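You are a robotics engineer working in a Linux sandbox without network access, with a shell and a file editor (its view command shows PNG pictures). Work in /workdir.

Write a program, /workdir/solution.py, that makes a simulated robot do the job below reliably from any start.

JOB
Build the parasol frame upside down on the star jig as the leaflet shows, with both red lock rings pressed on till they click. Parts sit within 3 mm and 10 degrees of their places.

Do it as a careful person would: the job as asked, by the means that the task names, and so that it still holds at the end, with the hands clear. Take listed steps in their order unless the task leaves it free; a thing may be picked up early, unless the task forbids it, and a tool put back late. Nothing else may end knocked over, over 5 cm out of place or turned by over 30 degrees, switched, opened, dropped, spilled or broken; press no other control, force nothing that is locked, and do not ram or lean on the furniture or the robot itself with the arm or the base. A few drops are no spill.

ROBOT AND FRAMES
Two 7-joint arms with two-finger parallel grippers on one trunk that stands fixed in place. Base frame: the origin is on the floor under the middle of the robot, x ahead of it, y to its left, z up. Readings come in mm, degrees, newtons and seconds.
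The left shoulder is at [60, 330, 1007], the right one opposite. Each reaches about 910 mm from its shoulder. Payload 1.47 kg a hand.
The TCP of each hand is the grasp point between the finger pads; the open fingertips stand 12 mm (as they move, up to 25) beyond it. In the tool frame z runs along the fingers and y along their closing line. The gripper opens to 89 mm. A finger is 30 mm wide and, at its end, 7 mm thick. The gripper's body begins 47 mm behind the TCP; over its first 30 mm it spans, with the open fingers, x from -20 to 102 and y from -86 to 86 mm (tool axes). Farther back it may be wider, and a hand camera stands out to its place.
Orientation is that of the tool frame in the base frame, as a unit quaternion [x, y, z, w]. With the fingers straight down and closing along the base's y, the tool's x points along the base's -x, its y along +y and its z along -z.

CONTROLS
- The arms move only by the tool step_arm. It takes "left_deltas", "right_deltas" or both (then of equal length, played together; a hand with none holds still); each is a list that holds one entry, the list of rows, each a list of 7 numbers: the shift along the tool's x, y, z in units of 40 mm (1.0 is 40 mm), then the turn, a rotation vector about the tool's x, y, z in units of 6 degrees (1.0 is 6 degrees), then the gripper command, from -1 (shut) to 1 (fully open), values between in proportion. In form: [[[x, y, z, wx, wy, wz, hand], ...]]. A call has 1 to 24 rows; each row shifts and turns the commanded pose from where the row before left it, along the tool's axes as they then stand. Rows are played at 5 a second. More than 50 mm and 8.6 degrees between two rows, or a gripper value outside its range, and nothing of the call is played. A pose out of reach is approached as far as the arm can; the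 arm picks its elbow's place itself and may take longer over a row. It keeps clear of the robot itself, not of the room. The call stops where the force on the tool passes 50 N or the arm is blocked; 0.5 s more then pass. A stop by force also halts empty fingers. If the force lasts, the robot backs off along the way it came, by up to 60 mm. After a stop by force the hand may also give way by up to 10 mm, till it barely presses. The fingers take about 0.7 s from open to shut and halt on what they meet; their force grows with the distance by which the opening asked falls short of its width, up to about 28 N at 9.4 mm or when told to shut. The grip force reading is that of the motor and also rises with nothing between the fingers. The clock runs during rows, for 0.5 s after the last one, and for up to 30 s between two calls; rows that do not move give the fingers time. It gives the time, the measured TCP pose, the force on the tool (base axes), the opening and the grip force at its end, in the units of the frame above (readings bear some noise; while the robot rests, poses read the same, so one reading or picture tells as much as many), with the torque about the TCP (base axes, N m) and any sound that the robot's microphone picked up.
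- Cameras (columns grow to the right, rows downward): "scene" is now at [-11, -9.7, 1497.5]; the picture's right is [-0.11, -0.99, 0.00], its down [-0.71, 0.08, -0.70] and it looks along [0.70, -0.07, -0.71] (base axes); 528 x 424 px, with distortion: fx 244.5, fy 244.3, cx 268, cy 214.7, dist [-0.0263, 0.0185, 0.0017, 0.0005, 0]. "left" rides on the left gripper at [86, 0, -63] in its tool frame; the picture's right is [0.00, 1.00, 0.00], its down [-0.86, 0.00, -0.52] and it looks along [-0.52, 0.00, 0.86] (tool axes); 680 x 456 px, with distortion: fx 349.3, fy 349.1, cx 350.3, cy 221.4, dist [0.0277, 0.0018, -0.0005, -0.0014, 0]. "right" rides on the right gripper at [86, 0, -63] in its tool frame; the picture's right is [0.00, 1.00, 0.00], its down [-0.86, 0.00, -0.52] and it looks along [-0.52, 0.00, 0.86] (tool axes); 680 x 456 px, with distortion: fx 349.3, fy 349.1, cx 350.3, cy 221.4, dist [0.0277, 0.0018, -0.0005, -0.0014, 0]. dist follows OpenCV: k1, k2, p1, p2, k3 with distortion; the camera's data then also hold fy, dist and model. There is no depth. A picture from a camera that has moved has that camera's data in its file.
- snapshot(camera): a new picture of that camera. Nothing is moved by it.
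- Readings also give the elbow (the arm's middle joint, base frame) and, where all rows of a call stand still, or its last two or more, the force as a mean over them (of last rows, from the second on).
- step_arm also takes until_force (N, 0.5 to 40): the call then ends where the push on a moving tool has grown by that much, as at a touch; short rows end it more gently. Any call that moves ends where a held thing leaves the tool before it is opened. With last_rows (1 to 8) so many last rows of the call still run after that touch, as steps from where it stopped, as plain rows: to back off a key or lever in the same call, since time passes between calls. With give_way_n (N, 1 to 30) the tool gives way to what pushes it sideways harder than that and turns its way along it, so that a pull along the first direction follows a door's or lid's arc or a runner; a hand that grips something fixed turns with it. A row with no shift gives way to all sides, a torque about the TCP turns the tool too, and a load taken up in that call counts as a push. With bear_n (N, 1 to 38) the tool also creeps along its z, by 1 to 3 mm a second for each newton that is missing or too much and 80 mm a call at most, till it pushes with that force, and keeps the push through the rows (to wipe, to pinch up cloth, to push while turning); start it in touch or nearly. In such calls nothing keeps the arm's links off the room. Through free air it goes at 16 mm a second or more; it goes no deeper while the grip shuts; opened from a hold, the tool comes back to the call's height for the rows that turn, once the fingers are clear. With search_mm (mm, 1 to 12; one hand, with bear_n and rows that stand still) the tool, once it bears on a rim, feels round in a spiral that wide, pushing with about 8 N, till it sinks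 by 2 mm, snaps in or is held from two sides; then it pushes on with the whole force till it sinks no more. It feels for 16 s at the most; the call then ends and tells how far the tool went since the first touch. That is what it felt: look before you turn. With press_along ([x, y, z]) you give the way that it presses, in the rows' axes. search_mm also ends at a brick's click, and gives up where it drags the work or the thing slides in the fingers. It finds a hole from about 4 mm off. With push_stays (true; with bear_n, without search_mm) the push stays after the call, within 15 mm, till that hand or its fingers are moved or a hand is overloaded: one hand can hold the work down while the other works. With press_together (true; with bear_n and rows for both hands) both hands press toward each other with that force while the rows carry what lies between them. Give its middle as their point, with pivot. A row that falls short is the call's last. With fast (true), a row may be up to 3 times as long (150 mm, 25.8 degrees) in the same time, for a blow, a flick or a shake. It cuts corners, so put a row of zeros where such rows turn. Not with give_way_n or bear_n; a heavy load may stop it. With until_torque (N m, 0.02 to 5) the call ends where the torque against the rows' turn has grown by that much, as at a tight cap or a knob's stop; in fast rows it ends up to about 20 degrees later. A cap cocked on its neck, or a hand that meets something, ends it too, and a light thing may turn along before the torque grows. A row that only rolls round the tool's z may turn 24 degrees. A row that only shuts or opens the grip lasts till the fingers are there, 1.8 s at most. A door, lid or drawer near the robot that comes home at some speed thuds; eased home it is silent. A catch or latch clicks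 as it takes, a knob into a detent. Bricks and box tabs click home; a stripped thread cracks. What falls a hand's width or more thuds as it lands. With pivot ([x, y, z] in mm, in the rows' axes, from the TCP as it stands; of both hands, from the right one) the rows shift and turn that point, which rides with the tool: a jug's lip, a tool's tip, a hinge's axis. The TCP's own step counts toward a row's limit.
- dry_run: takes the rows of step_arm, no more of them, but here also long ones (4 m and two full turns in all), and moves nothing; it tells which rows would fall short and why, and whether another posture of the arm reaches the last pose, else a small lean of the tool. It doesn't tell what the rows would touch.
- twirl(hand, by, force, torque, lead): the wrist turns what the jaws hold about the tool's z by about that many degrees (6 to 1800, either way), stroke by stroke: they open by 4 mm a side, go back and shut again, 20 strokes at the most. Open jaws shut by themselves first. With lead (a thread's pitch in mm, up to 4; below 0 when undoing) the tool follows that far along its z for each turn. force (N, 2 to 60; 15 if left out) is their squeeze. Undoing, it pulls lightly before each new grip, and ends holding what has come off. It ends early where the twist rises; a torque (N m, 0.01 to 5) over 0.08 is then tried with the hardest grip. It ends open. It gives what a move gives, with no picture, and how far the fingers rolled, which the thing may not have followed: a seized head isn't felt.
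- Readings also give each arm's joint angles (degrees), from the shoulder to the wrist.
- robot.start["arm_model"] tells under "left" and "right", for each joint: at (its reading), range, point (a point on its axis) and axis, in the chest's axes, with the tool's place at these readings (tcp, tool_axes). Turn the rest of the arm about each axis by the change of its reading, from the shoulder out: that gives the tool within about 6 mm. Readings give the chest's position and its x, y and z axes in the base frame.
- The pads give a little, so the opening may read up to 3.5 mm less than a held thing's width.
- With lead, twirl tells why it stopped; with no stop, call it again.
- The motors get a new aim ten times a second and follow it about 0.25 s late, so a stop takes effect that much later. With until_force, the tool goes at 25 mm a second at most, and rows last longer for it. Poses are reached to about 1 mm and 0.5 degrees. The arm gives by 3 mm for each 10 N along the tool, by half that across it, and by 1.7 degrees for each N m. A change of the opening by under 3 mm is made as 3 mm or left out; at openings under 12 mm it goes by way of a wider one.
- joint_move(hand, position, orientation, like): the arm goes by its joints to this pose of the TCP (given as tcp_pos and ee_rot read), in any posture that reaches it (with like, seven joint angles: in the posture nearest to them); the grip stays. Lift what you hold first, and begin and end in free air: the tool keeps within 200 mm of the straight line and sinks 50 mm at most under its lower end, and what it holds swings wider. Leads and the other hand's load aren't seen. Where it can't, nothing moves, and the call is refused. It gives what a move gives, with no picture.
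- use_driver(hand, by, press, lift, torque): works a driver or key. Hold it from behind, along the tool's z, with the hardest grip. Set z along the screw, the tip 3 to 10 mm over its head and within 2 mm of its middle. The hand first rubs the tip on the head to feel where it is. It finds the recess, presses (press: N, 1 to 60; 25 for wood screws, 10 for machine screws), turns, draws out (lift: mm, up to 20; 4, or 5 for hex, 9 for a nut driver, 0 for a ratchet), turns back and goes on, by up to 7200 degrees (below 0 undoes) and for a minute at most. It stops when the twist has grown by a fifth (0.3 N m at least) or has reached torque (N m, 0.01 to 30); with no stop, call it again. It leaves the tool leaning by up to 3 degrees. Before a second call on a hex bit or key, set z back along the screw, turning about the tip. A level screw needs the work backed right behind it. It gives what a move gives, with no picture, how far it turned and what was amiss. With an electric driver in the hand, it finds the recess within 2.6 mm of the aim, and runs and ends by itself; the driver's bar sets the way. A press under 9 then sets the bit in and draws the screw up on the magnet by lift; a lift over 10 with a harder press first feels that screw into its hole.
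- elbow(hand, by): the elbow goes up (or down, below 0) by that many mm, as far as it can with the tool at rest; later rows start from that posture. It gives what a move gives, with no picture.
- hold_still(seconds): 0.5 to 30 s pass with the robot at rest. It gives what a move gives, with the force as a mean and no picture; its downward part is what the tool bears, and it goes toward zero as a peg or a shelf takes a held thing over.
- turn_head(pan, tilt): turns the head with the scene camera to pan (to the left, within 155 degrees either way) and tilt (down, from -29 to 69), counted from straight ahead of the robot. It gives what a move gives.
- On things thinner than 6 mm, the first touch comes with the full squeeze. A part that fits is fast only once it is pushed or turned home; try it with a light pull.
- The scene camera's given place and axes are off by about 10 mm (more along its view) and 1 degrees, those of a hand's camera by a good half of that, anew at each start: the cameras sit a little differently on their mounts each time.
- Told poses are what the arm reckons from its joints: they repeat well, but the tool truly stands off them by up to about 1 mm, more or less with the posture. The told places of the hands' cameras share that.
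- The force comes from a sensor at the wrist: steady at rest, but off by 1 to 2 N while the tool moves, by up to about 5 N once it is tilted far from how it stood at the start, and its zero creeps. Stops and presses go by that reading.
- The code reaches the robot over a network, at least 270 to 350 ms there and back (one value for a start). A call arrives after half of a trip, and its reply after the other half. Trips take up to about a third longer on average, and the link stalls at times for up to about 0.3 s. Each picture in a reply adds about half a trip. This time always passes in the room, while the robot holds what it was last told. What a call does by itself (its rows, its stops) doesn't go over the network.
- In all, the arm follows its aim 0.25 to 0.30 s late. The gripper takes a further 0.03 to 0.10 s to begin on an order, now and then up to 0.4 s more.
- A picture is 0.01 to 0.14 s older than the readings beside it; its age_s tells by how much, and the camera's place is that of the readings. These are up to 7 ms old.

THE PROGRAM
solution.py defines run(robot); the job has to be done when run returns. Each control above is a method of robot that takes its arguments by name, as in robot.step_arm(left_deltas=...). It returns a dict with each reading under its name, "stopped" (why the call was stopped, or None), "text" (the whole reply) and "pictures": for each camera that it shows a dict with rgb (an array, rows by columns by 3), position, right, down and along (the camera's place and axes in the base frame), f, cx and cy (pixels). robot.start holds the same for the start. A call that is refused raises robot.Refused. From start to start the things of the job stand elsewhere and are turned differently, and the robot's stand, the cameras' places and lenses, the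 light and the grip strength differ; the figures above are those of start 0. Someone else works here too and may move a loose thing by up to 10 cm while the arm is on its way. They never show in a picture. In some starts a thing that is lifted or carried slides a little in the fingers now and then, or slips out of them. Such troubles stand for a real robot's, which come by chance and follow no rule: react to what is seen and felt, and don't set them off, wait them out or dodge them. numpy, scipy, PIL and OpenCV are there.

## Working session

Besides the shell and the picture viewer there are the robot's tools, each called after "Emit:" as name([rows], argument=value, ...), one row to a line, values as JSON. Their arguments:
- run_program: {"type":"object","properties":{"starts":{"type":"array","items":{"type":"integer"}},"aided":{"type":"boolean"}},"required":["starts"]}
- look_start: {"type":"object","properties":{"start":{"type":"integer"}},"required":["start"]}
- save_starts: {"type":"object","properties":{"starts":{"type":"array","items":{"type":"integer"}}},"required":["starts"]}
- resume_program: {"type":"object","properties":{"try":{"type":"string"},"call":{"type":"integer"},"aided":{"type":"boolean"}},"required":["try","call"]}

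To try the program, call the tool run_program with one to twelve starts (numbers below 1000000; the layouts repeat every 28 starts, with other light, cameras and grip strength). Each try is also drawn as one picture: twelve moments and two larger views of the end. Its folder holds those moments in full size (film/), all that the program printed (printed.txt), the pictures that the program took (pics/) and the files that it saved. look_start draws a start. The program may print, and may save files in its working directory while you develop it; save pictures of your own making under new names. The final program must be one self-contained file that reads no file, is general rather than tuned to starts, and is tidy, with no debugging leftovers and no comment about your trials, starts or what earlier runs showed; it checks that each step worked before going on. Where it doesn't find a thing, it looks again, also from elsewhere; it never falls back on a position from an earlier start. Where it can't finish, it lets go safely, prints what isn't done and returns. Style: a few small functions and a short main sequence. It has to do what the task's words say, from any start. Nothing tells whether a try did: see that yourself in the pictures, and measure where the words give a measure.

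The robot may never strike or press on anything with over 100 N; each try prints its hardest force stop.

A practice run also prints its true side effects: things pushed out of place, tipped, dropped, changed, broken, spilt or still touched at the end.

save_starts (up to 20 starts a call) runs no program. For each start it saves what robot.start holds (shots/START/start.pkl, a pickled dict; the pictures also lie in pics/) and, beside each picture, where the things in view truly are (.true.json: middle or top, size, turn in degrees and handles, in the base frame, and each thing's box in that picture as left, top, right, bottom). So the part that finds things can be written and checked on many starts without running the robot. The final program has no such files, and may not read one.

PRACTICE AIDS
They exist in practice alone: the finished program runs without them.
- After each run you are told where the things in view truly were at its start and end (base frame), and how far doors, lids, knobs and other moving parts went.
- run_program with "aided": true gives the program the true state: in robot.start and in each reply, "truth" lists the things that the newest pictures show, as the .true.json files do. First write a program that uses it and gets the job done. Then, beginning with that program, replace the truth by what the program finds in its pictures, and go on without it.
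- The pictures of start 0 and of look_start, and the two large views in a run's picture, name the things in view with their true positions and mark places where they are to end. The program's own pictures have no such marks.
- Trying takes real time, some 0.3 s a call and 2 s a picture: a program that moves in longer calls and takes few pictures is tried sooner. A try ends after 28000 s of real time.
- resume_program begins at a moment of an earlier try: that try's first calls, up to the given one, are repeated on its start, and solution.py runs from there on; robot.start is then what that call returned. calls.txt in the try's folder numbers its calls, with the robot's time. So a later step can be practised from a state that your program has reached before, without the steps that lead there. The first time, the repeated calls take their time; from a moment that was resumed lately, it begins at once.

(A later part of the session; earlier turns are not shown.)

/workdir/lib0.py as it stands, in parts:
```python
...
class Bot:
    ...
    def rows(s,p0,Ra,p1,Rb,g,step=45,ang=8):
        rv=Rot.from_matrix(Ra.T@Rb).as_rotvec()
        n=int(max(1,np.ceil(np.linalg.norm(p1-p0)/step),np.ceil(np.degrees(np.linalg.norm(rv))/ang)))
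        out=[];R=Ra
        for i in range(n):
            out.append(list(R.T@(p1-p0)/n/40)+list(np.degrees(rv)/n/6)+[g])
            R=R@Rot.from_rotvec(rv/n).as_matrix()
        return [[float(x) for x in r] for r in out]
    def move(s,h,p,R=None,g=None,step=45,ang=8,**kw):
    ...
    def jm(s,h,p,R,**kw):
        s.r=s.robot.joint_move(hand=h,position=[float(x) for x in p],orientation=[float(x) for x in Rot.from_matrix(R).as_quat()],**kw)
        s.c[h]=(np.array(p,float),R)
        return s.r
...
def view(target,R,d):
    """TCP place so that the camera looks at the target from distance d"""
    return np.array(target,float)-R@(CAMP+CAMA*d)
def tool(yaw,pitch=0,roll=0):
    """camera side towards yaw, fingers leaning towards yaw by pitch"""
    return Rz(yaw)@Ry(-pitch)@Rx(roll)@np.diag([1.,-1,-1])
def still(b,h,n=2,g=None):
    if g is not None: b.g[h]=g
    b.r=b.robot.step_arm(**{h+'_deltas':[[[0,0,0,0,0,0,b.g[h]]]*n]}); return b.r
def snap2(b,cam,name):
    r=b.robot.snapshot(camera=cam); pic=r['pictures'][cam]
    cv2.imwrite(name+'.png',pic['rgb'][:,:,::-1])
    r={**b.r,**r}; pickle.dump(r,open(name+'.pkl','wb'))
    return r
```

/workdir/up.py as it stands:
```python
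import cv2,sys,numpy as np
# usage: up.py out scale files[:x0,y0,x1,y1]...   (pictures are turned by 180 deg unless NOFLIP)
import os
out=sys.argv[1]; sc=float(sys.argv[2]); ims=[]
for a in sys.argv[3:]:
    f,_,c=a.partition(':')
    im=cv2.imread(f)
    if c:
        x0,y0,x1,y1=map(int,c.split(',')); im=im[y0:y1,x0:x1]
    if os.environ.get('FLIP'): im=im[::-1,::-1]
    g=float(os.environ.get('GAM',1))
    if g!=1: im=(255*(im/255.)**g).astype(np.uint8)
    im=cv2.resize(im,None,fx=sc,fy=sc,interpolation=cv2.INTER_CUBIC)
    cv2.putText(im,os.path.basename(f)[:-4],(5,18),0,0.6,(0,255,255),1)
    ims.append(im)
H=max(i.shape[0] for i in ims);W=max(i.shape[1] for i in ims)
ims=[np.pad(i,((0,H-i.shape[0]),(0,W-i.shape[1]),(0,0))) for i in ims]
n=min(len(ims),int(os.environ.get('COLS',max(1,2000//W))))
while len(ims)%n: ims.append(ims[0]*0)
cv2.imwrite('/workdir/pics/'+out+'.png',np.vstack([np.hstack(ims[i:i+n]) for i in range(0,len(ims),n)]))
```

```bash
cd /workdir; cd runs/007*; FLIP=1 COLS=3 python3 ../../up.py a 1 grip_x89.png grip_x36.png grip_x0.png grip_y89.png grip_y36.png grip_y0.png;  COLS=4 python3 ../../up.py b 0.7 cal_left0.png cal_left2.png cal_left6.png cal_right8.png fin_left89.png fin_left36.png fin_left20.png fin_left0.png
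```

```text
(no output)
```

View /workdir/pics/a.png

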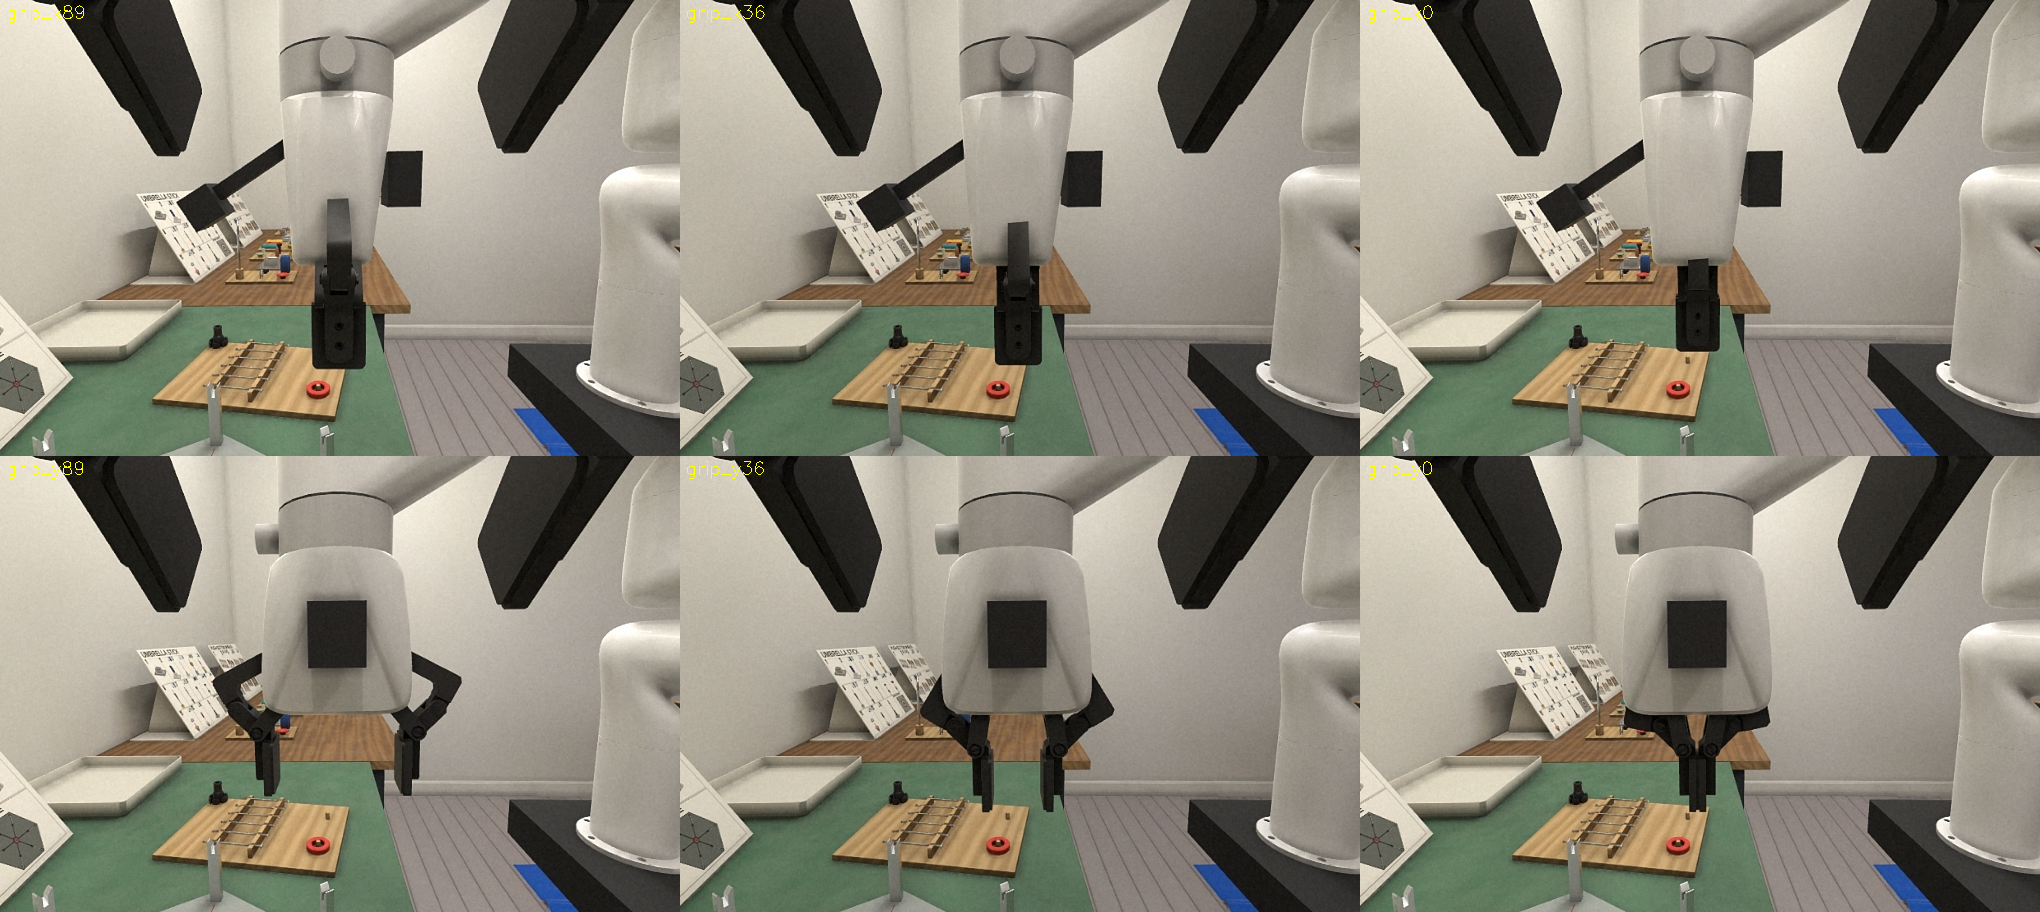

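View /workdir/pics/b.png

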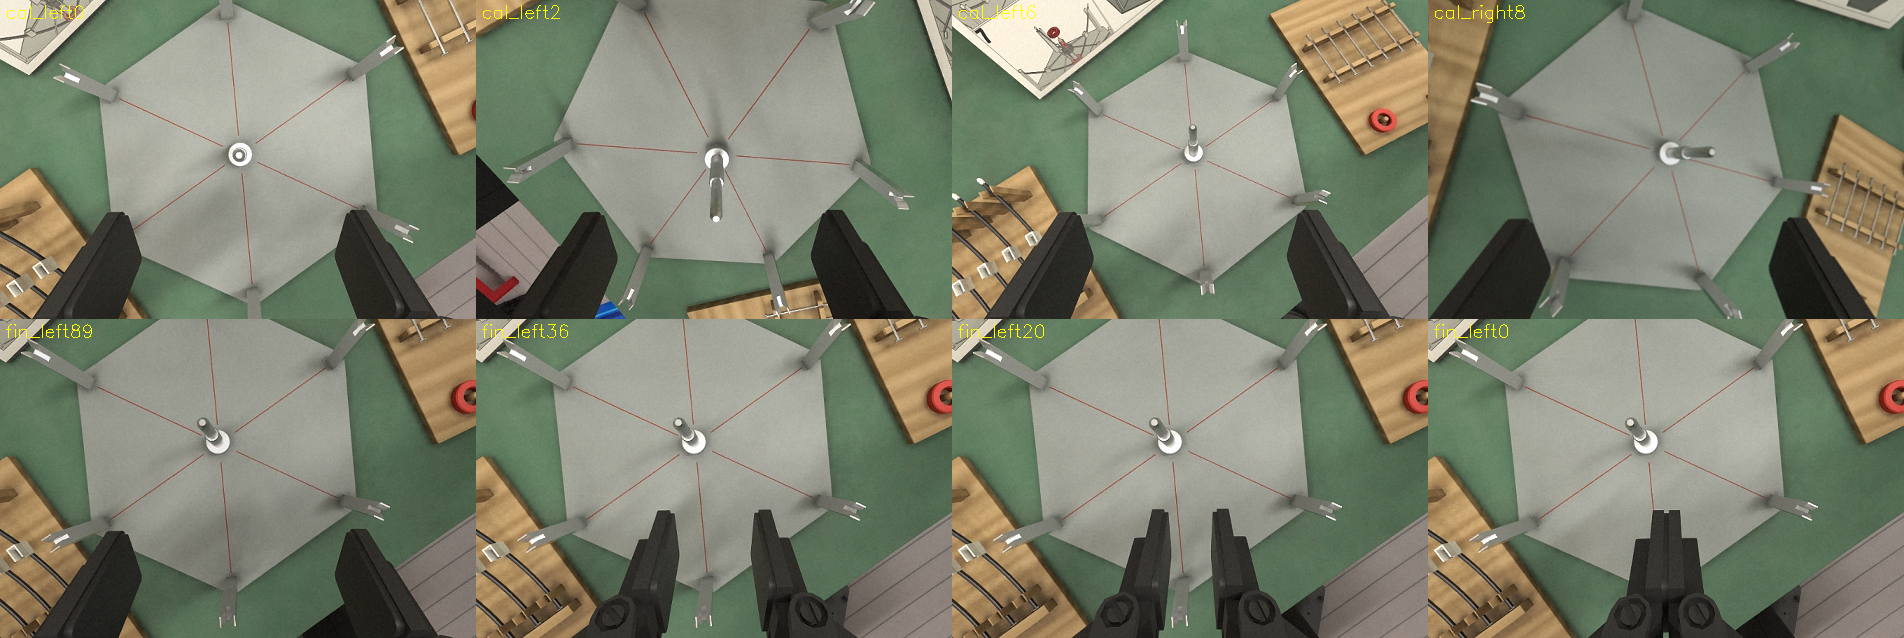

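```bash
cd /workdir; cat > vis0.py <<'E'
import numpy as np, cv2, pickle
from scipy.spatial.transform import Rotation as Rot
from scipy.optimize import least_squares
from scipy.ndimage import map_coordinates
CAMP=np.array([86,0,-63.])
def load(f):
    r=pickle.load(open(f,'rb'))
    if isinstance(r,tuple): return r[0]
    p=list(r['pictures'].values())[0]; p['r']=r; return p
def camRt(p,cal):
    A=np.array([p['right'],p['down'],p['along']]).T
    U,_,Vt=np.linalg.svd(A); A=U@Vt
    return A@Rot.from_rotvec(np.radians(cal[3:6])).as_matrix(), np.array(p['position'])+A@cal[:3]
def proj(p,cal,X):
    A,c=camRt(p,cal); Y=(np.asarray(X,float)-c)@A
    x,y=Y[...,0]/Y[...,2],Y[...,1]/Y[...,2]; k1,k2,p1,p2,k3=p['dist']; r2=x*x+y*y; k=1+r2*(k1+r2*(k2+r2*k3))
    return np.stack([p['f']*(x*k+2*p1*x*y+p2*(r2+2*x*x))+p['cx'],p['fy']*(y*k+p1*(r2+2*y*y)+2*p2*x*y)+p['cy']],-1)
def ray(p,cal,uv):
    A,c=camRt(p,cal); K=np.array([[p['f'],0,p['cx']],[0,p['fy'],p['cy']],[0,0,1]])
    n=cv2.undistortPoints(np.asarray(uv,float).reshape(-1,1,2),K,np.array(p['dist'],float)).reshape(-1,2)
    d=np.c_[n,np.ones(len(n))]@A.T
    return c,d/np.linalg.norm(d,axis=1)[:,None]
def onz(p,cal,uv,z):
    c,d=ray(p,cal,uv); return c+d*((z-c[2])/d[:,2])[:,None]
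def tri(obs):
    M=np.zeros((3,3));b=np.zeros(3)
    for p,cal,uv in obs:
        c,d=ray(p,cal,uv); P=np.eye(3)-np.outer(d[0],d[0]); M+=P;b+=P@c
    X=np.linalg.solve(M,b); return X,[np.round(proj(p,cal,X)-uv,1) for p,cal,uv in obs]
def samp(im,uv): return map_coordinates(im,[uv[...,1],uv[...,0]],order=1,mode='constant',cval=np.nan)
def linepts(j):
    a=np.radians(j[3]+60*np.arange(6))[:,None]; r=np.arange(25,126,4.)[None]
    P=np.stack([j[0]+r*np.cos(a),j[1]+r*np.sin(a),j[2]+0*r*a],-1).reshape(-1,3)
    T=np.stack([np.cos(a)+0*r,np.sin(a)+0*r,0*r*a],-1).reshape(-1,3)
    return P,T
def findlines(p,cal,j,w):
    im=p['rgb'].astype(np.float32); red=cv2.GaussianBlur((im[...,0]-im[...,1])/(im.mean(2)+10),(0,0),0.8)
    P,T=linepts(j); uv=proj(p,cal,P); t=proj(p,cal,P+T)-uv; t/=np.linalg.norm(t,axis=1)[:,None]; n=t[:,::-1]*[1,-1]
    s=np.arange(-w-5,w+5.01,.25)
    pr=np.mean([samp(red,uv[:,None]+n[:,None]*s[None,:,None]+k*t[:,None]) for k in (-2,-1,0,1,2)],0)
    rid=pr[:,16:-16]-np.maximum(pr[:,:-32],pr[:,32:]); sym=pr[:,16:-16]-(pr[:,:-32]+pr[:,32:])/2
    ok=~np.isnan(rid).any(1); rid=np.nan_to_num(rid); k=rid.argmax(1); ok&=rid.max(1)>0.05
    out=[]
    for i in np.where(ok)[0]:
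        lo,hi=max(k[i]-8,0),k[i]+9; v=np.clip(sym[i,lo:hi]-sym[i,k[i]]*.4,0,None)
        out.append(uv[i]+n[i]*(v@s[16:-16][lo:hi])/v.sum())
    return ok,np.array(out),n[ok]
E
cat > t1.py <<'E'
from vis0 import *
np.set_printoptions(precision=2,suppress=True,linewidth=150)
res={}
for h in ('left','right'):
    ps=[load(f'runs/007_start0/cal_{h}{i}.pkl') for i in range(9)]
    x=np.r_[np.zeros(6),615,-65,745,-90]
    for w in (20,8,3):
        ob=[findlines(p,x[:6],x[6:],w) for p in ps]
        def f(x): 
            P,_=linepts(x[6:])
            return np.concatenate([((proj(p,x[:6],P[ok])-uv)*n).sum(1) for p,(ok,uv,n) in zip(ps,ob)])
        o=least_squares(f,x,loss='soft_l1',f_scale=.5); x=o.x
    print(h,x,'rms',np.sqrt(np.mean(o.fun**2)),len(o.fun))
    res[h]=x
    for p,(ok,uv,n) in zip(ps,ob):
        g=lambda j:((proj(p,x[:6],linepts(j)[0][ok])-uv)*n).sum(1)
        o=least_squares(lambda y:g(np.r_[y[:2],x[8],y[2]]),x[[6,7,9]],loss='soft_l1',f_scale=.5)
        print('  ',o.x-x[[6,7,9]],np.sqrt(np.mean(o.fun**2)).round(2),ok.sum())
pickle.dump(res,open('cal0.pkl','wb'))
E
python3 t1.py
```

```text
left [  1.79   0.12 -35.74  -0.17   0.77   0.22 614.8  -64.65 745.7  -89.85] rms 0.1581662983327175 1379
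   [-0.05  0.13 -0.02] 0.06 156
   [ 0.08  0.06 -0.03] 0.05 156
   [ 0.13 -0.15 -0.  ] 0.06 156
   [-0.14  0.13  0.03] 0.08 146
   [-0.12 -0.03  0.02] 0.24 152
   [-0.09 -0.16  0.02] 0.05 153
   [-0.06  0.02 -0.02] 0.07 150
   [ 0.06 -0.03  0.01] 0.07 156
   [0.13 0.03 0.01] 0.05 154
right [  5.59  -1.65 -59.97  -0.62   0.54  -0.06 616.07 -64.9  745.72 -89.82] rms 0.19195577343341505 1329
   [0.12 0.03 0.01] 0.08 150
   [ 0.1   0.06 -0.03] 0.07 150
   [-0.22 -0.17 -0.06] 0.11 151
   [ 0.11 -0.01 -0.03] 0.09 142
   [-0.25  0.35  0.02] 0.07 144
   [-0.04 -0.02  0.04] 0.09 145
   [0.03 0.21 0.03] 0.08 147
   [ 0.09 -0.29  0.03] 0.09 150
   [ 0.03 -0.11 -0.01] 0.07 150
```

```bash
cd /workdir; cat >> vis0.py <<'E'
def edgepts(j,ap):
    a=np.radians(j[3]+30+60*np.arange(6))[:,None]; s=np.arange(-55,56,5.)[None]
    P=np.stack([j[0]+ap*np.cos(a)-s*np.sin(a),j[1]+ap*np.sin(a)+s*np.cos(a),j[2]+0*s*a],-1).reshape(-1,3)
    N=np.stack([np.cos(a)+0*s,np.sin(a)+0*s,0*s*a],-1).reshape(-1,3)
    return P,N
def findedge(p,cal,P,N,T,im,w,thr):
    uv=proj(p,cal,P); t=proj(p,cal,P+T)-uv; t/=np.linalg.norm(t,axis=1)[:,None]; n=t[:,::-1]*[1,-1]
    n*=np.sign(((proj(p,cal,P+N)-uv)*n).sum(1))[:,None]
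    s=np.arange(-w-1,w+1.01,.25)
    pr=np.mean([samp(im,uv[:,None]+n[:,None]*s[None,:,None]+k*t[:,None]) for k in (-2,-1,0,1,2)],0)
    g=pr[:,8:]-pr[:,:-8]; ok=~np.isnan(g).any(1); g=np.nan_to_num(g); k=g.argmax(1); ok&=g.max(1)>thr
    out=[]
    for i in np.where(ok)[0]:
        lo,hi=max(k[i]-8,0),k[i]+9; v=np.clip(g[i,lo:hi]-g[i,k[i]]*.4,0,None)
        out.append(uv[i]+n[i]*(v@s[4:-4][lo:hi])/v.sum())
    return ok,np.array(out).reshape(-1,2),n[ok]
E
cat > t1.py <<'E'
from vis0 import *
np.set_printoptions(precision=2,suppress=True,linewidth=150)
res={}
for h in ('left','right'):
    ps=[load(f'runs/007_start0/cal_{h}{i}.pkl') for i in range(9)]+[load(f'runs/007_start0/fin_{h}89.pkl')]
    x=np.r_[np.zeros(6),615,-65,745.7,-90,140.5]
    for w in (20,8,3):
        ob=[findlines(p,x[:6],x[6:],w) for p in ps]
        eb=[]
        for p in ps:
            P,N=edgepts(x[6:],x[10]); im=p['rgb'].astype(np.float32)
            ok,uv,n=findedge(p,x[:6],P,N,np.cross(N,[0,0,1]),-cv2.GaussianBlur(im[...,0]+im[...,2],(0,0),.7)/2,w,12)
            k=((camRt(p,x[:6])[1]-P)*N).sum(1)<-10
            eb.append((ok&k,uv[k[ok]],n[k[ok]]))
        def f(x): 
            P,_=linepts(x[6:]); Q,_=edgepts(x[6:],x[10])
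            return np.concatenate([((proj(p,x[:6],P[ok])-uv)*n).sum(1) for p,(ok,uv,n) in zip(ps,ob)]+[((proj(p,x[:6],Q[ok])-uv)*n).sum(1) for p,(ok,uv,n) in zip(ps,eb)]+[x[:3]/3])
        o=least_squares(f,x,loss='cauchy',f_scale=.5); x=o.x
    print(h,x,'rms',np.sqrt(np.mean(o.fun**2)),np.median(abs(o.fun)),len(o.fun))
    res[h]=x
    for p,(ok,uv,n),(ok2,uv2,n2) in zip(ps,ob,eb):
        g=lambda j:np.r_[((proj(p,x[:6],linepts(j)[0][ok])-uv)*n).sum(1),((proj(p,x[:6],edgepts(j,x[10])[0][ok2])-uv2)*n2).sum(1)]
        o=least_squares(g,x[6:10],loss='cauchy',f_scale=.5)
        print('  ',o.x-x[6:10],np.median(abs(o.fun)).round(2),ok.sum(),ok2.sum())
pickle.dump(res,open('cal0.pkl','wb'))
E
python3 t1.py
```

```text
left [  1.8   -0.1   -0.09  -0.22   0.71   0.17 614.85 -64.63 745.51 -89.81 140.4 ] rms 0.23134721272825345 0.12145695721283206 2810
   [-0.16  0.06  0.14 -0.  ] 0.04 156 130
   [ 0.08  0.05  0.06 -0.02] 0.06 156 123
   [ 0.09 -0.16  0.07 -0.  ] 0.07 156 115
   [-0.15  0.18 -0.23  0.02] 0.1 148 127
   [-0.04 -0.07  0.03  0.02] 0.03 152 133
   [-0.17 -0.15  0.18  0.01] 0.06 154 121
   [-0.02  0.15  0.02 -0.01] 0.06 151 138
   [ 0.18 -0.06  0.1   0.01] 0.08 156 135
   [ 0.02  0.06 -0.26  0.  ] 0.06 155 131
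   [ 0.01 -0.01 -0.07 -0.01] 0.06 156 114
right [  4.76  -0.48  14.32  -0.46   0.43   0.22 615.93 -64.92 745.81 -90.11 139.78] rms 0.3368737009323829 0.19238802434099925 2801
   [ 0.02 -0.08  0.24  0.02] 0.05 156 134
   [ 0.09  0.03 -0.15 -0.02] 0.14 156 134
   [-0.01 -0.11 -0.13 -0.07] 0.18 156 114
   [-0.14 -0.24 -0.29 -0.02] 0.11 150 120
   [-0.22  0.22 -0.12  0.02] 0.05 151 126
   [ 0.04 -0.09 -0.18  0.02] 0.1 153 114
   [-0.02  0.52  0.66  0.06] 0.07 151 138
   [-0.02 -0.4  -0.08  0.02] 0.13 156 135
   [-0.02  0.1   0.15  0.03] 0.07 155 138
   [0.1  0.14 0.23 0.02] 0.06 153 108
```

```bash
cd /workdir; cat > solution.py <<'E'
import sys,time; sys.path.insert(0,'/workdir')
from lib0 import *
def shot(b,h,t,R,d,name,g=1.):
    b.move(h,view(t,R,d),R,g); still(b,h); snap2(b,h,name)
def run(robot):
    b=Bot(robot); h='left'
    b.jm(h,[450,213,900],tool(0,31))
    shot(b,h,[452,213,750],tool(0,31),135,'notch_top')
    shot(b,h,[452,213,750],tool(60,0),130,'notch_obl')
    b.move(h,[430,213,900],tool(0,0))
    shot(b,h,[630,200,780],tool(0,31),200,'rib_top')
    b.move(h,[560,350,950],tool(0,0))
    b.move(h,[560,350,950],tool(90,0))
    shot(b,h,[630,266,785],tool(90,-35),150,'rib_side')
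    b.move(h,[560,330,950],tool(90,0))
    shot(b,h,[452,213,750],tool(90,-25),150,'notch_side')
    b.move(h,[480,200,950],tool(90,0))
    b.move(h,[560,0,950],tool(120,0))
    shot(b,h,[615,-65,800],tool(120,-30),160,'post_side')
    b.move(h,[560,0,950],tool(90,0))
    b.move(h,[450,300,980],tool(0,0))
    h='right'
    b.jm(h,[560,-357,900],tool(0,31))
    shot(b,h,[610,-357,761],tool(-9,31),150,'str_top')
    shot(b,h,[688,-441,767],tool(-9,31),145,'run_top')
    b.move(h,[600,-441,900],tool(-90,0))
    shot(b,h,[688,-441,767],tool(-110,-25),150,'run_side')
    shot(b,h,[601,-421,761],tool(-99,-25),140,'str_side')
E
cat >> vis0.py <<'E'
def rect(p,cal,O,U,V,ur,vr,sc,gam=0.7,grid=5):
    O,U,V=[np.array(a,float) for a in (O,U,V)]
    u=np.arange(ur[0],ur[1],1/sc); v=np.arange(vr[1],vr[0],-1/sc)
    uv=proj(p,cal,O+u[None,:,None]*U+v[:,None,None]*V).astype(np.float32)
    im=cv2.remap(p['rgb'][:,:,::-1].copy(),uv[...,0],uv[...,1],cv2.INTER_CUBIC); im=(255*(im/255.)**gam).astype(np.uint8)
    for a in range(int(np.ceil(ur[0]/grid))*grid,int(ur[1])+1,grid):
        x=int(round((a-ur[0])*sc))
        if a%(2*grid)==0: cv2.putText(im,str(a),(x+2,12),0,.4,(0,255,255),1)
        for c in range(int(np.ceil(vr[0]/grid))*grid,int(vr[1])+1,grid):
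            y=int(round((vr[1]-c)*sc)); cv2.drawMarker(im,(x,y),(0,255,255),0,4,1)
            if c%(2*grid)==0: cv2.putText(im,str(c),(2,y-2),0,.4,(0,255,255),1)
    return im
def mosaic(ims,out,n=None):
    n=n or len(ims); rows=[]
    for i in range(0,len(ims),n):
        H=max(a.shape[0] for a in ims[i:i+n]); rows.append(np.hstack([np.pad(a,((0,H-a.shape[0]+3),(0,3),(0,0))) for a in ims[i:i+n]]))
    W=max(r.shape[1] for r in rows)
    cv2.imwrite('/workdir/pics/'+out+'.png',np.vstack([np.pad(r,((0,0),(0,W-r.shape[1]),(0,0))) for r in rows]))
def facing(p,cal,O):
    d=np.array(O)-camRt(p,cal)[1]; d[2]=0; d/=np.linalg.norm(d); return np.array([d[1],-d[0],0])
E
```

```text
(no output)
```

Emit:
run_program(starts=[0], aided=true)

```text
start 0: the program ran to its end; ended at 66 s after 41 calls; force stops 0; side effects: none; picture: runs/008_start0/film.png
truly, at the start (base frame, mm): star jig middle [615.0, -65.0, 797.0], turned -90.0 degrees; wide notch middle [452.0, 213.0, 750.0], turned 8.0 degrees; wide runner middle [688.0, -441.0, 767.0], turned 123.0 degrees; curved rib middle [630.0, 266.0, 785.0], turned 1.0 degrees; silver stretcher middle [621.0, -293.0, 761.0], turned -9.0 degrees; curved rib middle [631.0, 240.0, 785.0], turned 1.0 degrees; silver stretcher middle [617.0, -318.0, 761.0], turned -9.0 degrees; curved rib middle [631.0, 214.0, 785.0], turned 1.0 degrees; silver stretcher middle [613.0, -344.0, 761.0], turned -9.0 degrees; curved rib middle [631.0, 188.0, 785.0], turned 1.0 degrees; silver stretcher middle [609.0, -370.0, 761.0], turned -9.0 degrees; curved rib middle [631.0, 162.0, 785.0], turned 1.0 degrees; silver stretcher middle [605.0, -395.0, 761.0], turned -9.0 degrees; curved rib middle [632.0, 136.0, 785.0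], turned 1.0 degrees; silver stretcher middle [601.0, -421.0, 761.0], turned -9.0 degrees; red lock ring middle [505.0, 289.0, 751.0], turned 98.0 degrees
truly, at the end (base frame, mm): star jig middle [615.0, -65.0, 797.0], turned -90.0 degrees; wide notch middle [452.0, 213.0, 750.0], turned 8.0 degrees; wide runner middle [688.0, -441.0, 767.0], turned 123.0 degrees; curved rib middle [630.0, 266.0, 785.0], turned 1.0 degrees; silver stretcher middle [621.0, -293.0, 761.0], turned -9.0 degrees; curved rib middle [631.0, 240.0, 785.0], turned 1.0 degrees; silver stretcher middle [617.0, -318.0, 761.0], turned -9.0 degrees; curved rib middle [631.0, 214.0, 785.0], turned 1.0 degrees; silver stretcher middle [613.0, -344.0, 761.0], turned -9.0 degrees; curved rib middle [631.0, 188.0, 785.0], turned 1.0 degrees; silver stretcher middle [609.0, -370.0, 761.0], turned -9.0 degrees; curved rib middle [631.0, 162.0, 785.0], turned 1.0 degrees; silver stretcher middle [605.0, -395.0, 761.0], turned -9.0 degrees; curved rib middle [632.0, 136.0, 785.0], turned 1.0 degrees; silver stretcher middle [601.0, -421.0, 761.0], turned -9.0 degrees; red lock ring middle [505.0, 289.0, 751.0], turned 98.0 degrees
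left at [411.7 212.3 787.1] err [ 0.4 -0.7  0.4] 0.15 F [-0.1, 0.0, -0.8] w 88.8 pics []
left at [442.4 196.5 798. ] err [-0.3 -0.4 -0.1] 0.15 F [-0.4, 0.0, 0.5] w 88.8 pics []
left at [429.5 212.8 900. ] err [-0.5 -0.2  0. ] 0.32 F [-0.4, -0.2, -0.2] w 88.8 pics []
left at [589.4 200.2 881.6] err [-0.2  0.2 -0.1] 0.04 F [-1.0, 0.3, -0.5] w 88.8 pics []
left at [560.9 351.  949.6] err [ 0.9  1.  -0.4] 0.28 F [-0.2, 0.2, 0.3] w 88.8 pics []
left at [560.5 350.5 949.4] err [ 0.5  0.5 -0.6] 0.3 F [-0.1, 0.1, 0.1] w 88.8 pics []
left at [629.6 296.6 842.4] err [-0.4 -0.1 -0.8] 0.12 F [-1.3, 0.3, 0.3] w 88.8 pics []
left at [559.7 331.2 950.1] err [-0.3  1.2  0.1] 0.27 F [-0.3, 0.0, 0.4] w 88.8 pics []
left at [451.8 233.3 811.7] err [-0.2  0.2 -0.9] 0.27 F [-1.1, 0.6, 0.7] w 88.8 pics []
left at [479.7 200.5 949.6] err [-0.3  0.5 -0.4] 0.44 F [-0.4, 0.0, 0.4] w 88.8 pics []
left at [5.596e+02 4.000e-01 9.493e+02] err [-0.4  0.4 -0.7] 0.15 F [-0.4, 0.4, 0.1] w 88.8 pics []
left at [597.4 -34.8 864.8] err [-0.5  0.5 -0.6] 0.31 F [-0.5, 0.3, 0.2] w 88.8 pics []
left at [5.599e+02 6.000e-01 9.496e+02] err [-0.1  0.6 -0.4] 0.4 F [-0.3, 0.0, 0.5] w 88.8 pics []
left at [448.7 300.2 979.3] err [-1.3  0.2 -0.7] 0.36 F [-0.6, -0.2, 0.1] w 88.8 pics []
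right at [ 569.9 -349.7  813. ] err [0.  0.9 0.3] 0.22 F [0.1, 0.7, -0.2] w 88.8 pics []
right at [ 648.2 -435.4  813.8] err [ 0.4 -0.8  0.1] 0.07 F [0.1, -0.7, -0.1] w 88.8 pics []
right at [ 600.4 -440.8  901. ] err [0.4 0.2 1. ] 0.41 F [0.3, -0.1, -0.1] w 88.8 pics []
right at [ 680.9 -460.7  829.2] err [-0.2 -0.8 -0.4] 0.19 F [0.3, -0.3, -0.9] w 88.8 pics []
right at [ 600.  -432.4  818. ] err [ 0.8  0.3 -0. ] 0.35 F [0.7, -0.2, -0.5] w 88.8 pics []
```

```bash
cd /workdir; cat > t2.py <<'E'
from vis0 import *
C=pickle.load(open('cal0.pkl','rb')); L,R=C['left'][:6],C['right'][:6]
d='runs/008_start0/'; X,Y,Z=np.eye(3)
p=load(d+'rib_side.pkl'); a=rect(p,L,[630,266.3,0],[np.cos(.017),.017,0],Z,(-90,90),(745,820),8)
p=load(d+'post_side.pkl'); O=[614.85,-64.63,0]; b=rect(p,L,O,facing(p,L,O),Z,(-25,25),(735,860),6)
p=load(d+'notch_side.pkl'); O=[452,213,0]; c=rect(p,L,O,facing(p,L,O),Z,(-22,22),(725,770),11,.5)
p=load(d+'run_side.pkl'); O=[688.5,-441,0]; e=rect(p,R,O,facing(p,R,O),Z,(-22,22),(735,795),11,.5)
mosaic([a,b,c,e][:1],'a'); mosaic([b,c,e],'b')
E
python3 t2.py
```

```text
(no output)
```

View /workdir/pics/a.png

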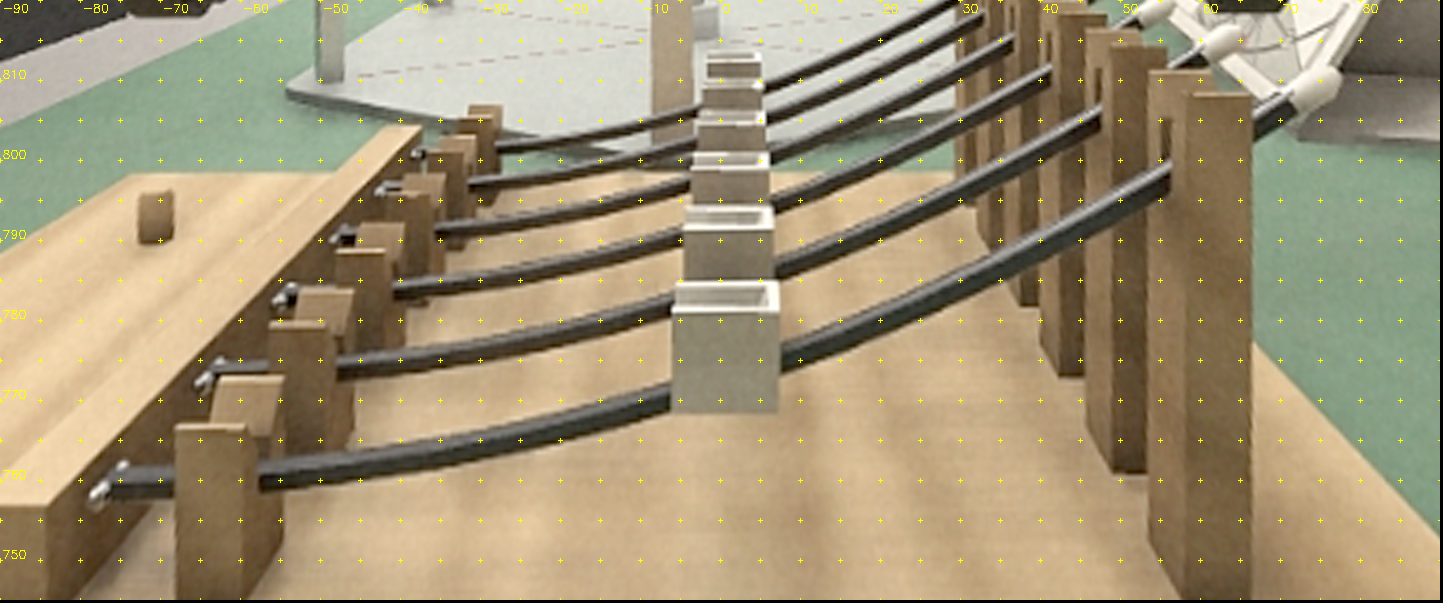

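View /workdir/pics/b.png

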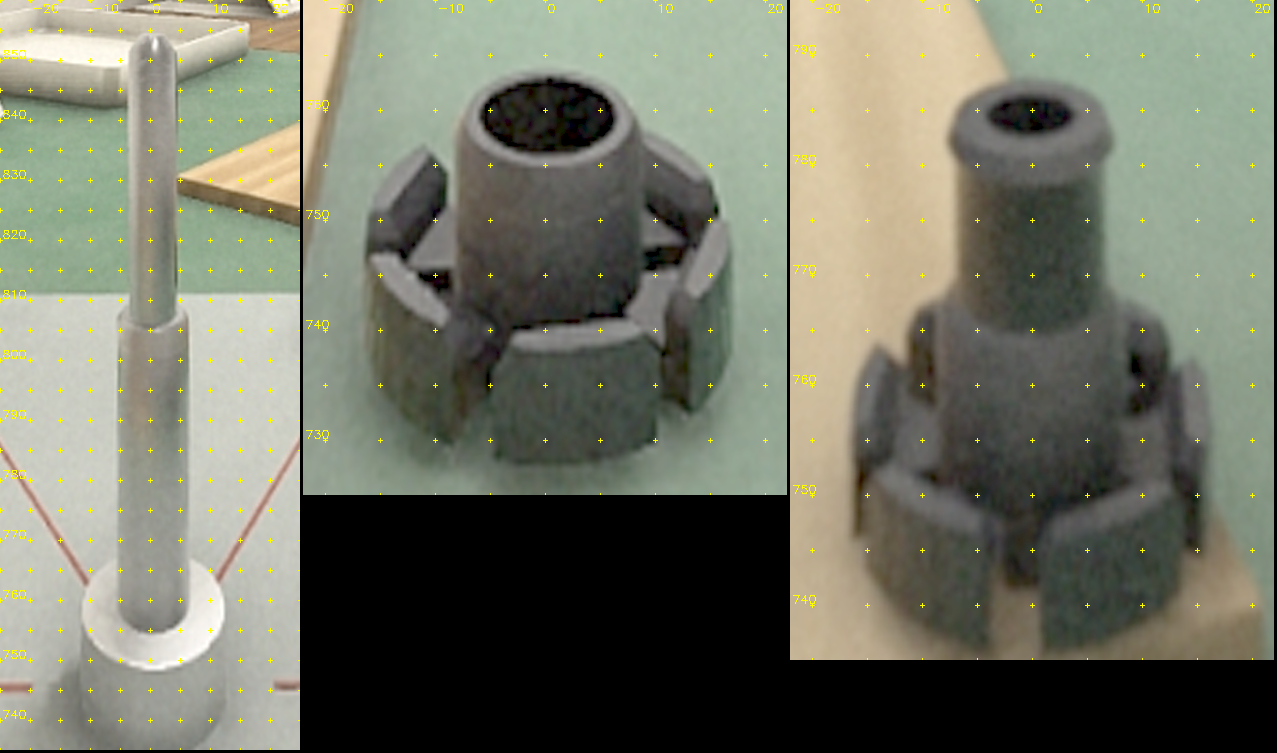

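```bash
cd /workdir; cat > t2.py <<'E'
from vis0 import *
C=pickle.load(open('cal0.pkl','rb')); L,R=C['left'][:6],C['right'][:6]
d='runs/008_start0/'; X,Y,Z=np.eye(3)
p=load(d+'notch_top.pkl'); a=rect(p,L,[452,213,749],X,Y,(-20,20),(-20,20),14,.45)
p=load(d+'run_top.pkl'); b=rect(p,R,[689,-441,758],X,Y,(-20,20),(-20,20),14,.45)
p=load(d+'rib_top.pkl'); c=rect(p,L,[631,214,783],X,Y,(-12,12),(-20,20),14,1)
U=np.array([np.cos(-.157),np.sin(-.157),0]); V=np.cross(Z,U)
p=load(d+'str_top.pkl'); e=rect(p,R,[613.8,-344,761],U,V,(-52,52),(-10,10),14,1)
p=load(d+'str_side.pkl'); f=rect(p,R,[601.8,-421,0],U,Z,(-52,52),(748,768),14,1)
mosaic([a,b,c,e,f][:3],'a'); mosaic([e,f],'b',1)
A,B=cv2.imread('pics/a.png'),cv2.imread('pics/b.png'); mosaic([A,B],'a',1)
E
python3 t2.py
```

```text
(no output)
```

View /workdir/pics/a.png

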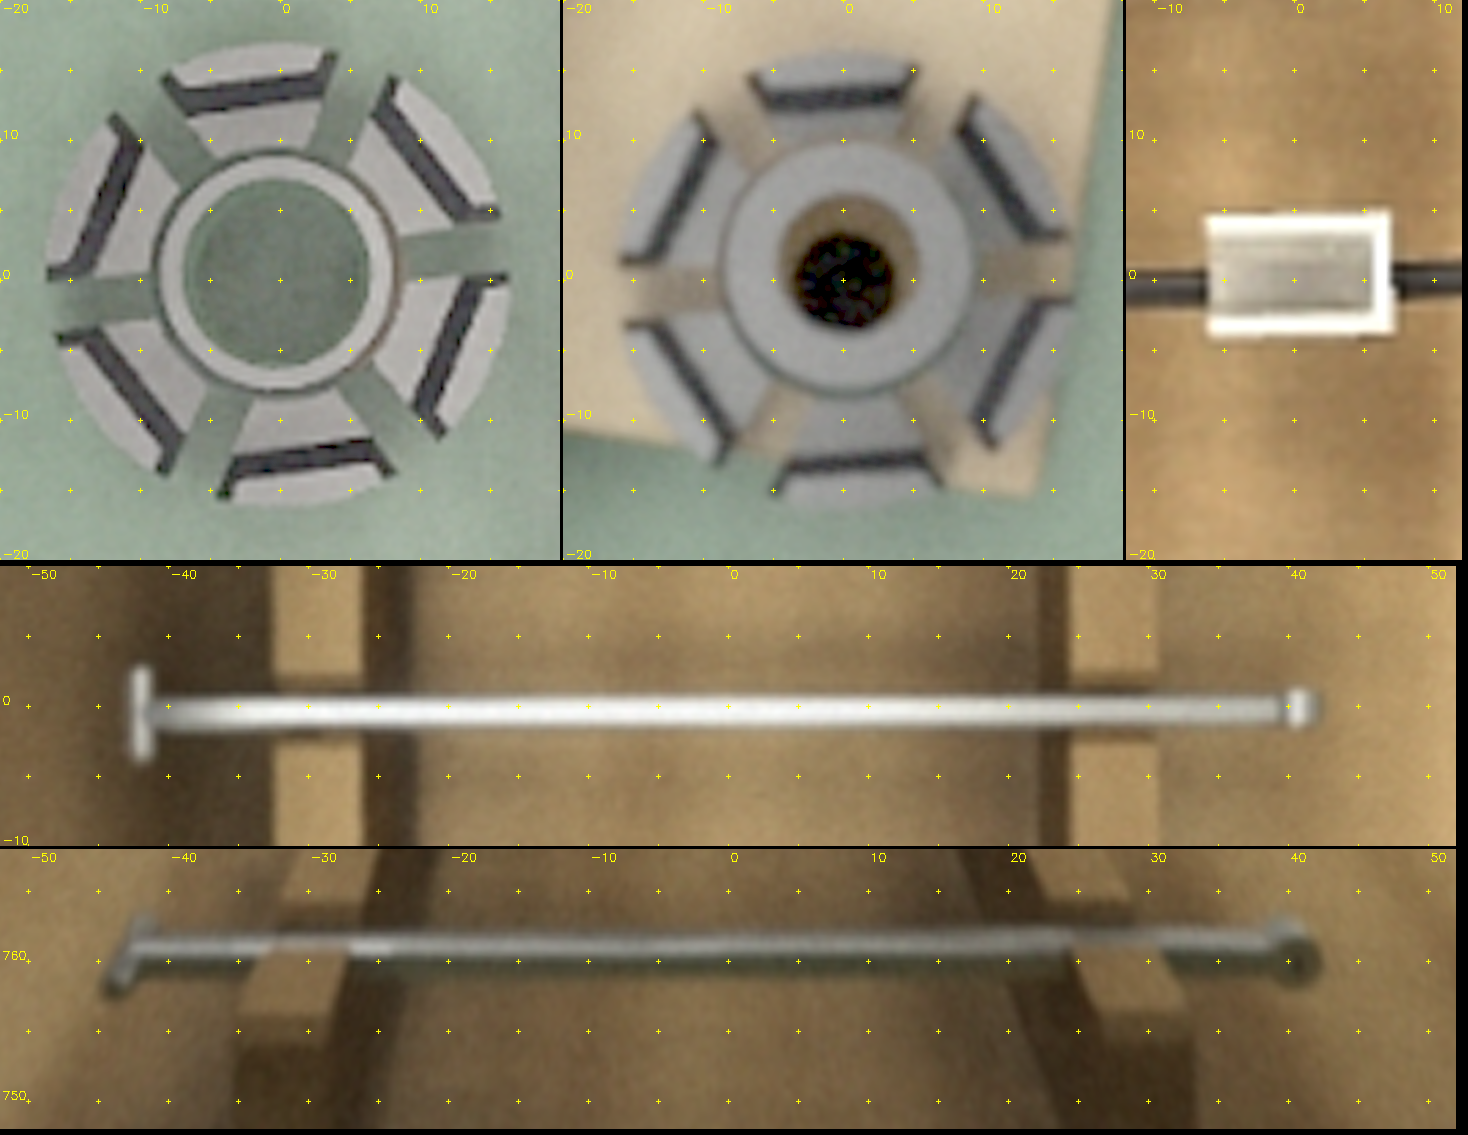

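```bash
cd /workdir; cat >> vis0.py <<'E'
def toolpose(r,h): return np.array(r[h+'_tcp_pos'],float), Rot.from_quat(r[h+'_ee_rot']).as_matrix()
E
cat > t2.py <<'E'
from vis0 import *
C=pickle.load(open('cal0.pkl','rb')); L,R=C['left'][:6],C['right'][:6]
d='runs/007_start0/'; ims=[]
for h,c in (('left',L),('right',R)):
  for w in (89,60,36):
    p=load(d+f'fin_{h}{w}.pkl'); t,M=toolpose(p['r'],h); W=p['r'][h+'_width']
    A,cc=camRt(p,np.zeros(6)); print(h,(M.T@(cc-t)).round(2),(M.T@A).round(4).tolist()) if w==89 else 0
    ims.append(rect(p,c,t+M[:,1]*W/2,M[:,0],M[:,2],(-22,22),(-5,32),7,.6))
mosaic(ims,'a',6)
ims=[]
p=load(d+'grip_x0.pkl'); t,M=toolpose(p['r'],'right'); ims.append(rect(p,L,t,M[:,0],M[:,2],(-75,115),(-160,35),3.5,.6,10))
p=load(d+'grip_y36.pkl'); t,M=toolpose(p['r'],'right'); ims.append(rect(p,L,t,M[:,1],M[:,2],(-80,80),(-160,35),3.5,.6,10))
p=load(d+'grip_x0.pkl'); t,M=toolpose(p['r'],'right'); ims.append(rect(p,L,t+7*M[:,1]*np.sign(M[1,1]),M[:,0],M[:,2],(-25,25),(-20,30),10,.5))
mosaic(ims,'b')
A,B=cv2.imread('pics/a.png'),cv2.imread('pics/b.png'); mosaic([A,B],'a',1)
E
python3 t2.py
```

```text
left [ 85.61   0.29 -63.21] [[0.0007, -0.8567, -0.5158], [1.0, 0.0015, -0.001], [0.0017, -0.5158, 0.8567]]
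right [ 86.15   0.   -63.47] [[0.001, -0.8563, -0.5164], [1.0, 0.001, 0.0002], [0.0003, -0.5164, 0.8563]]
```

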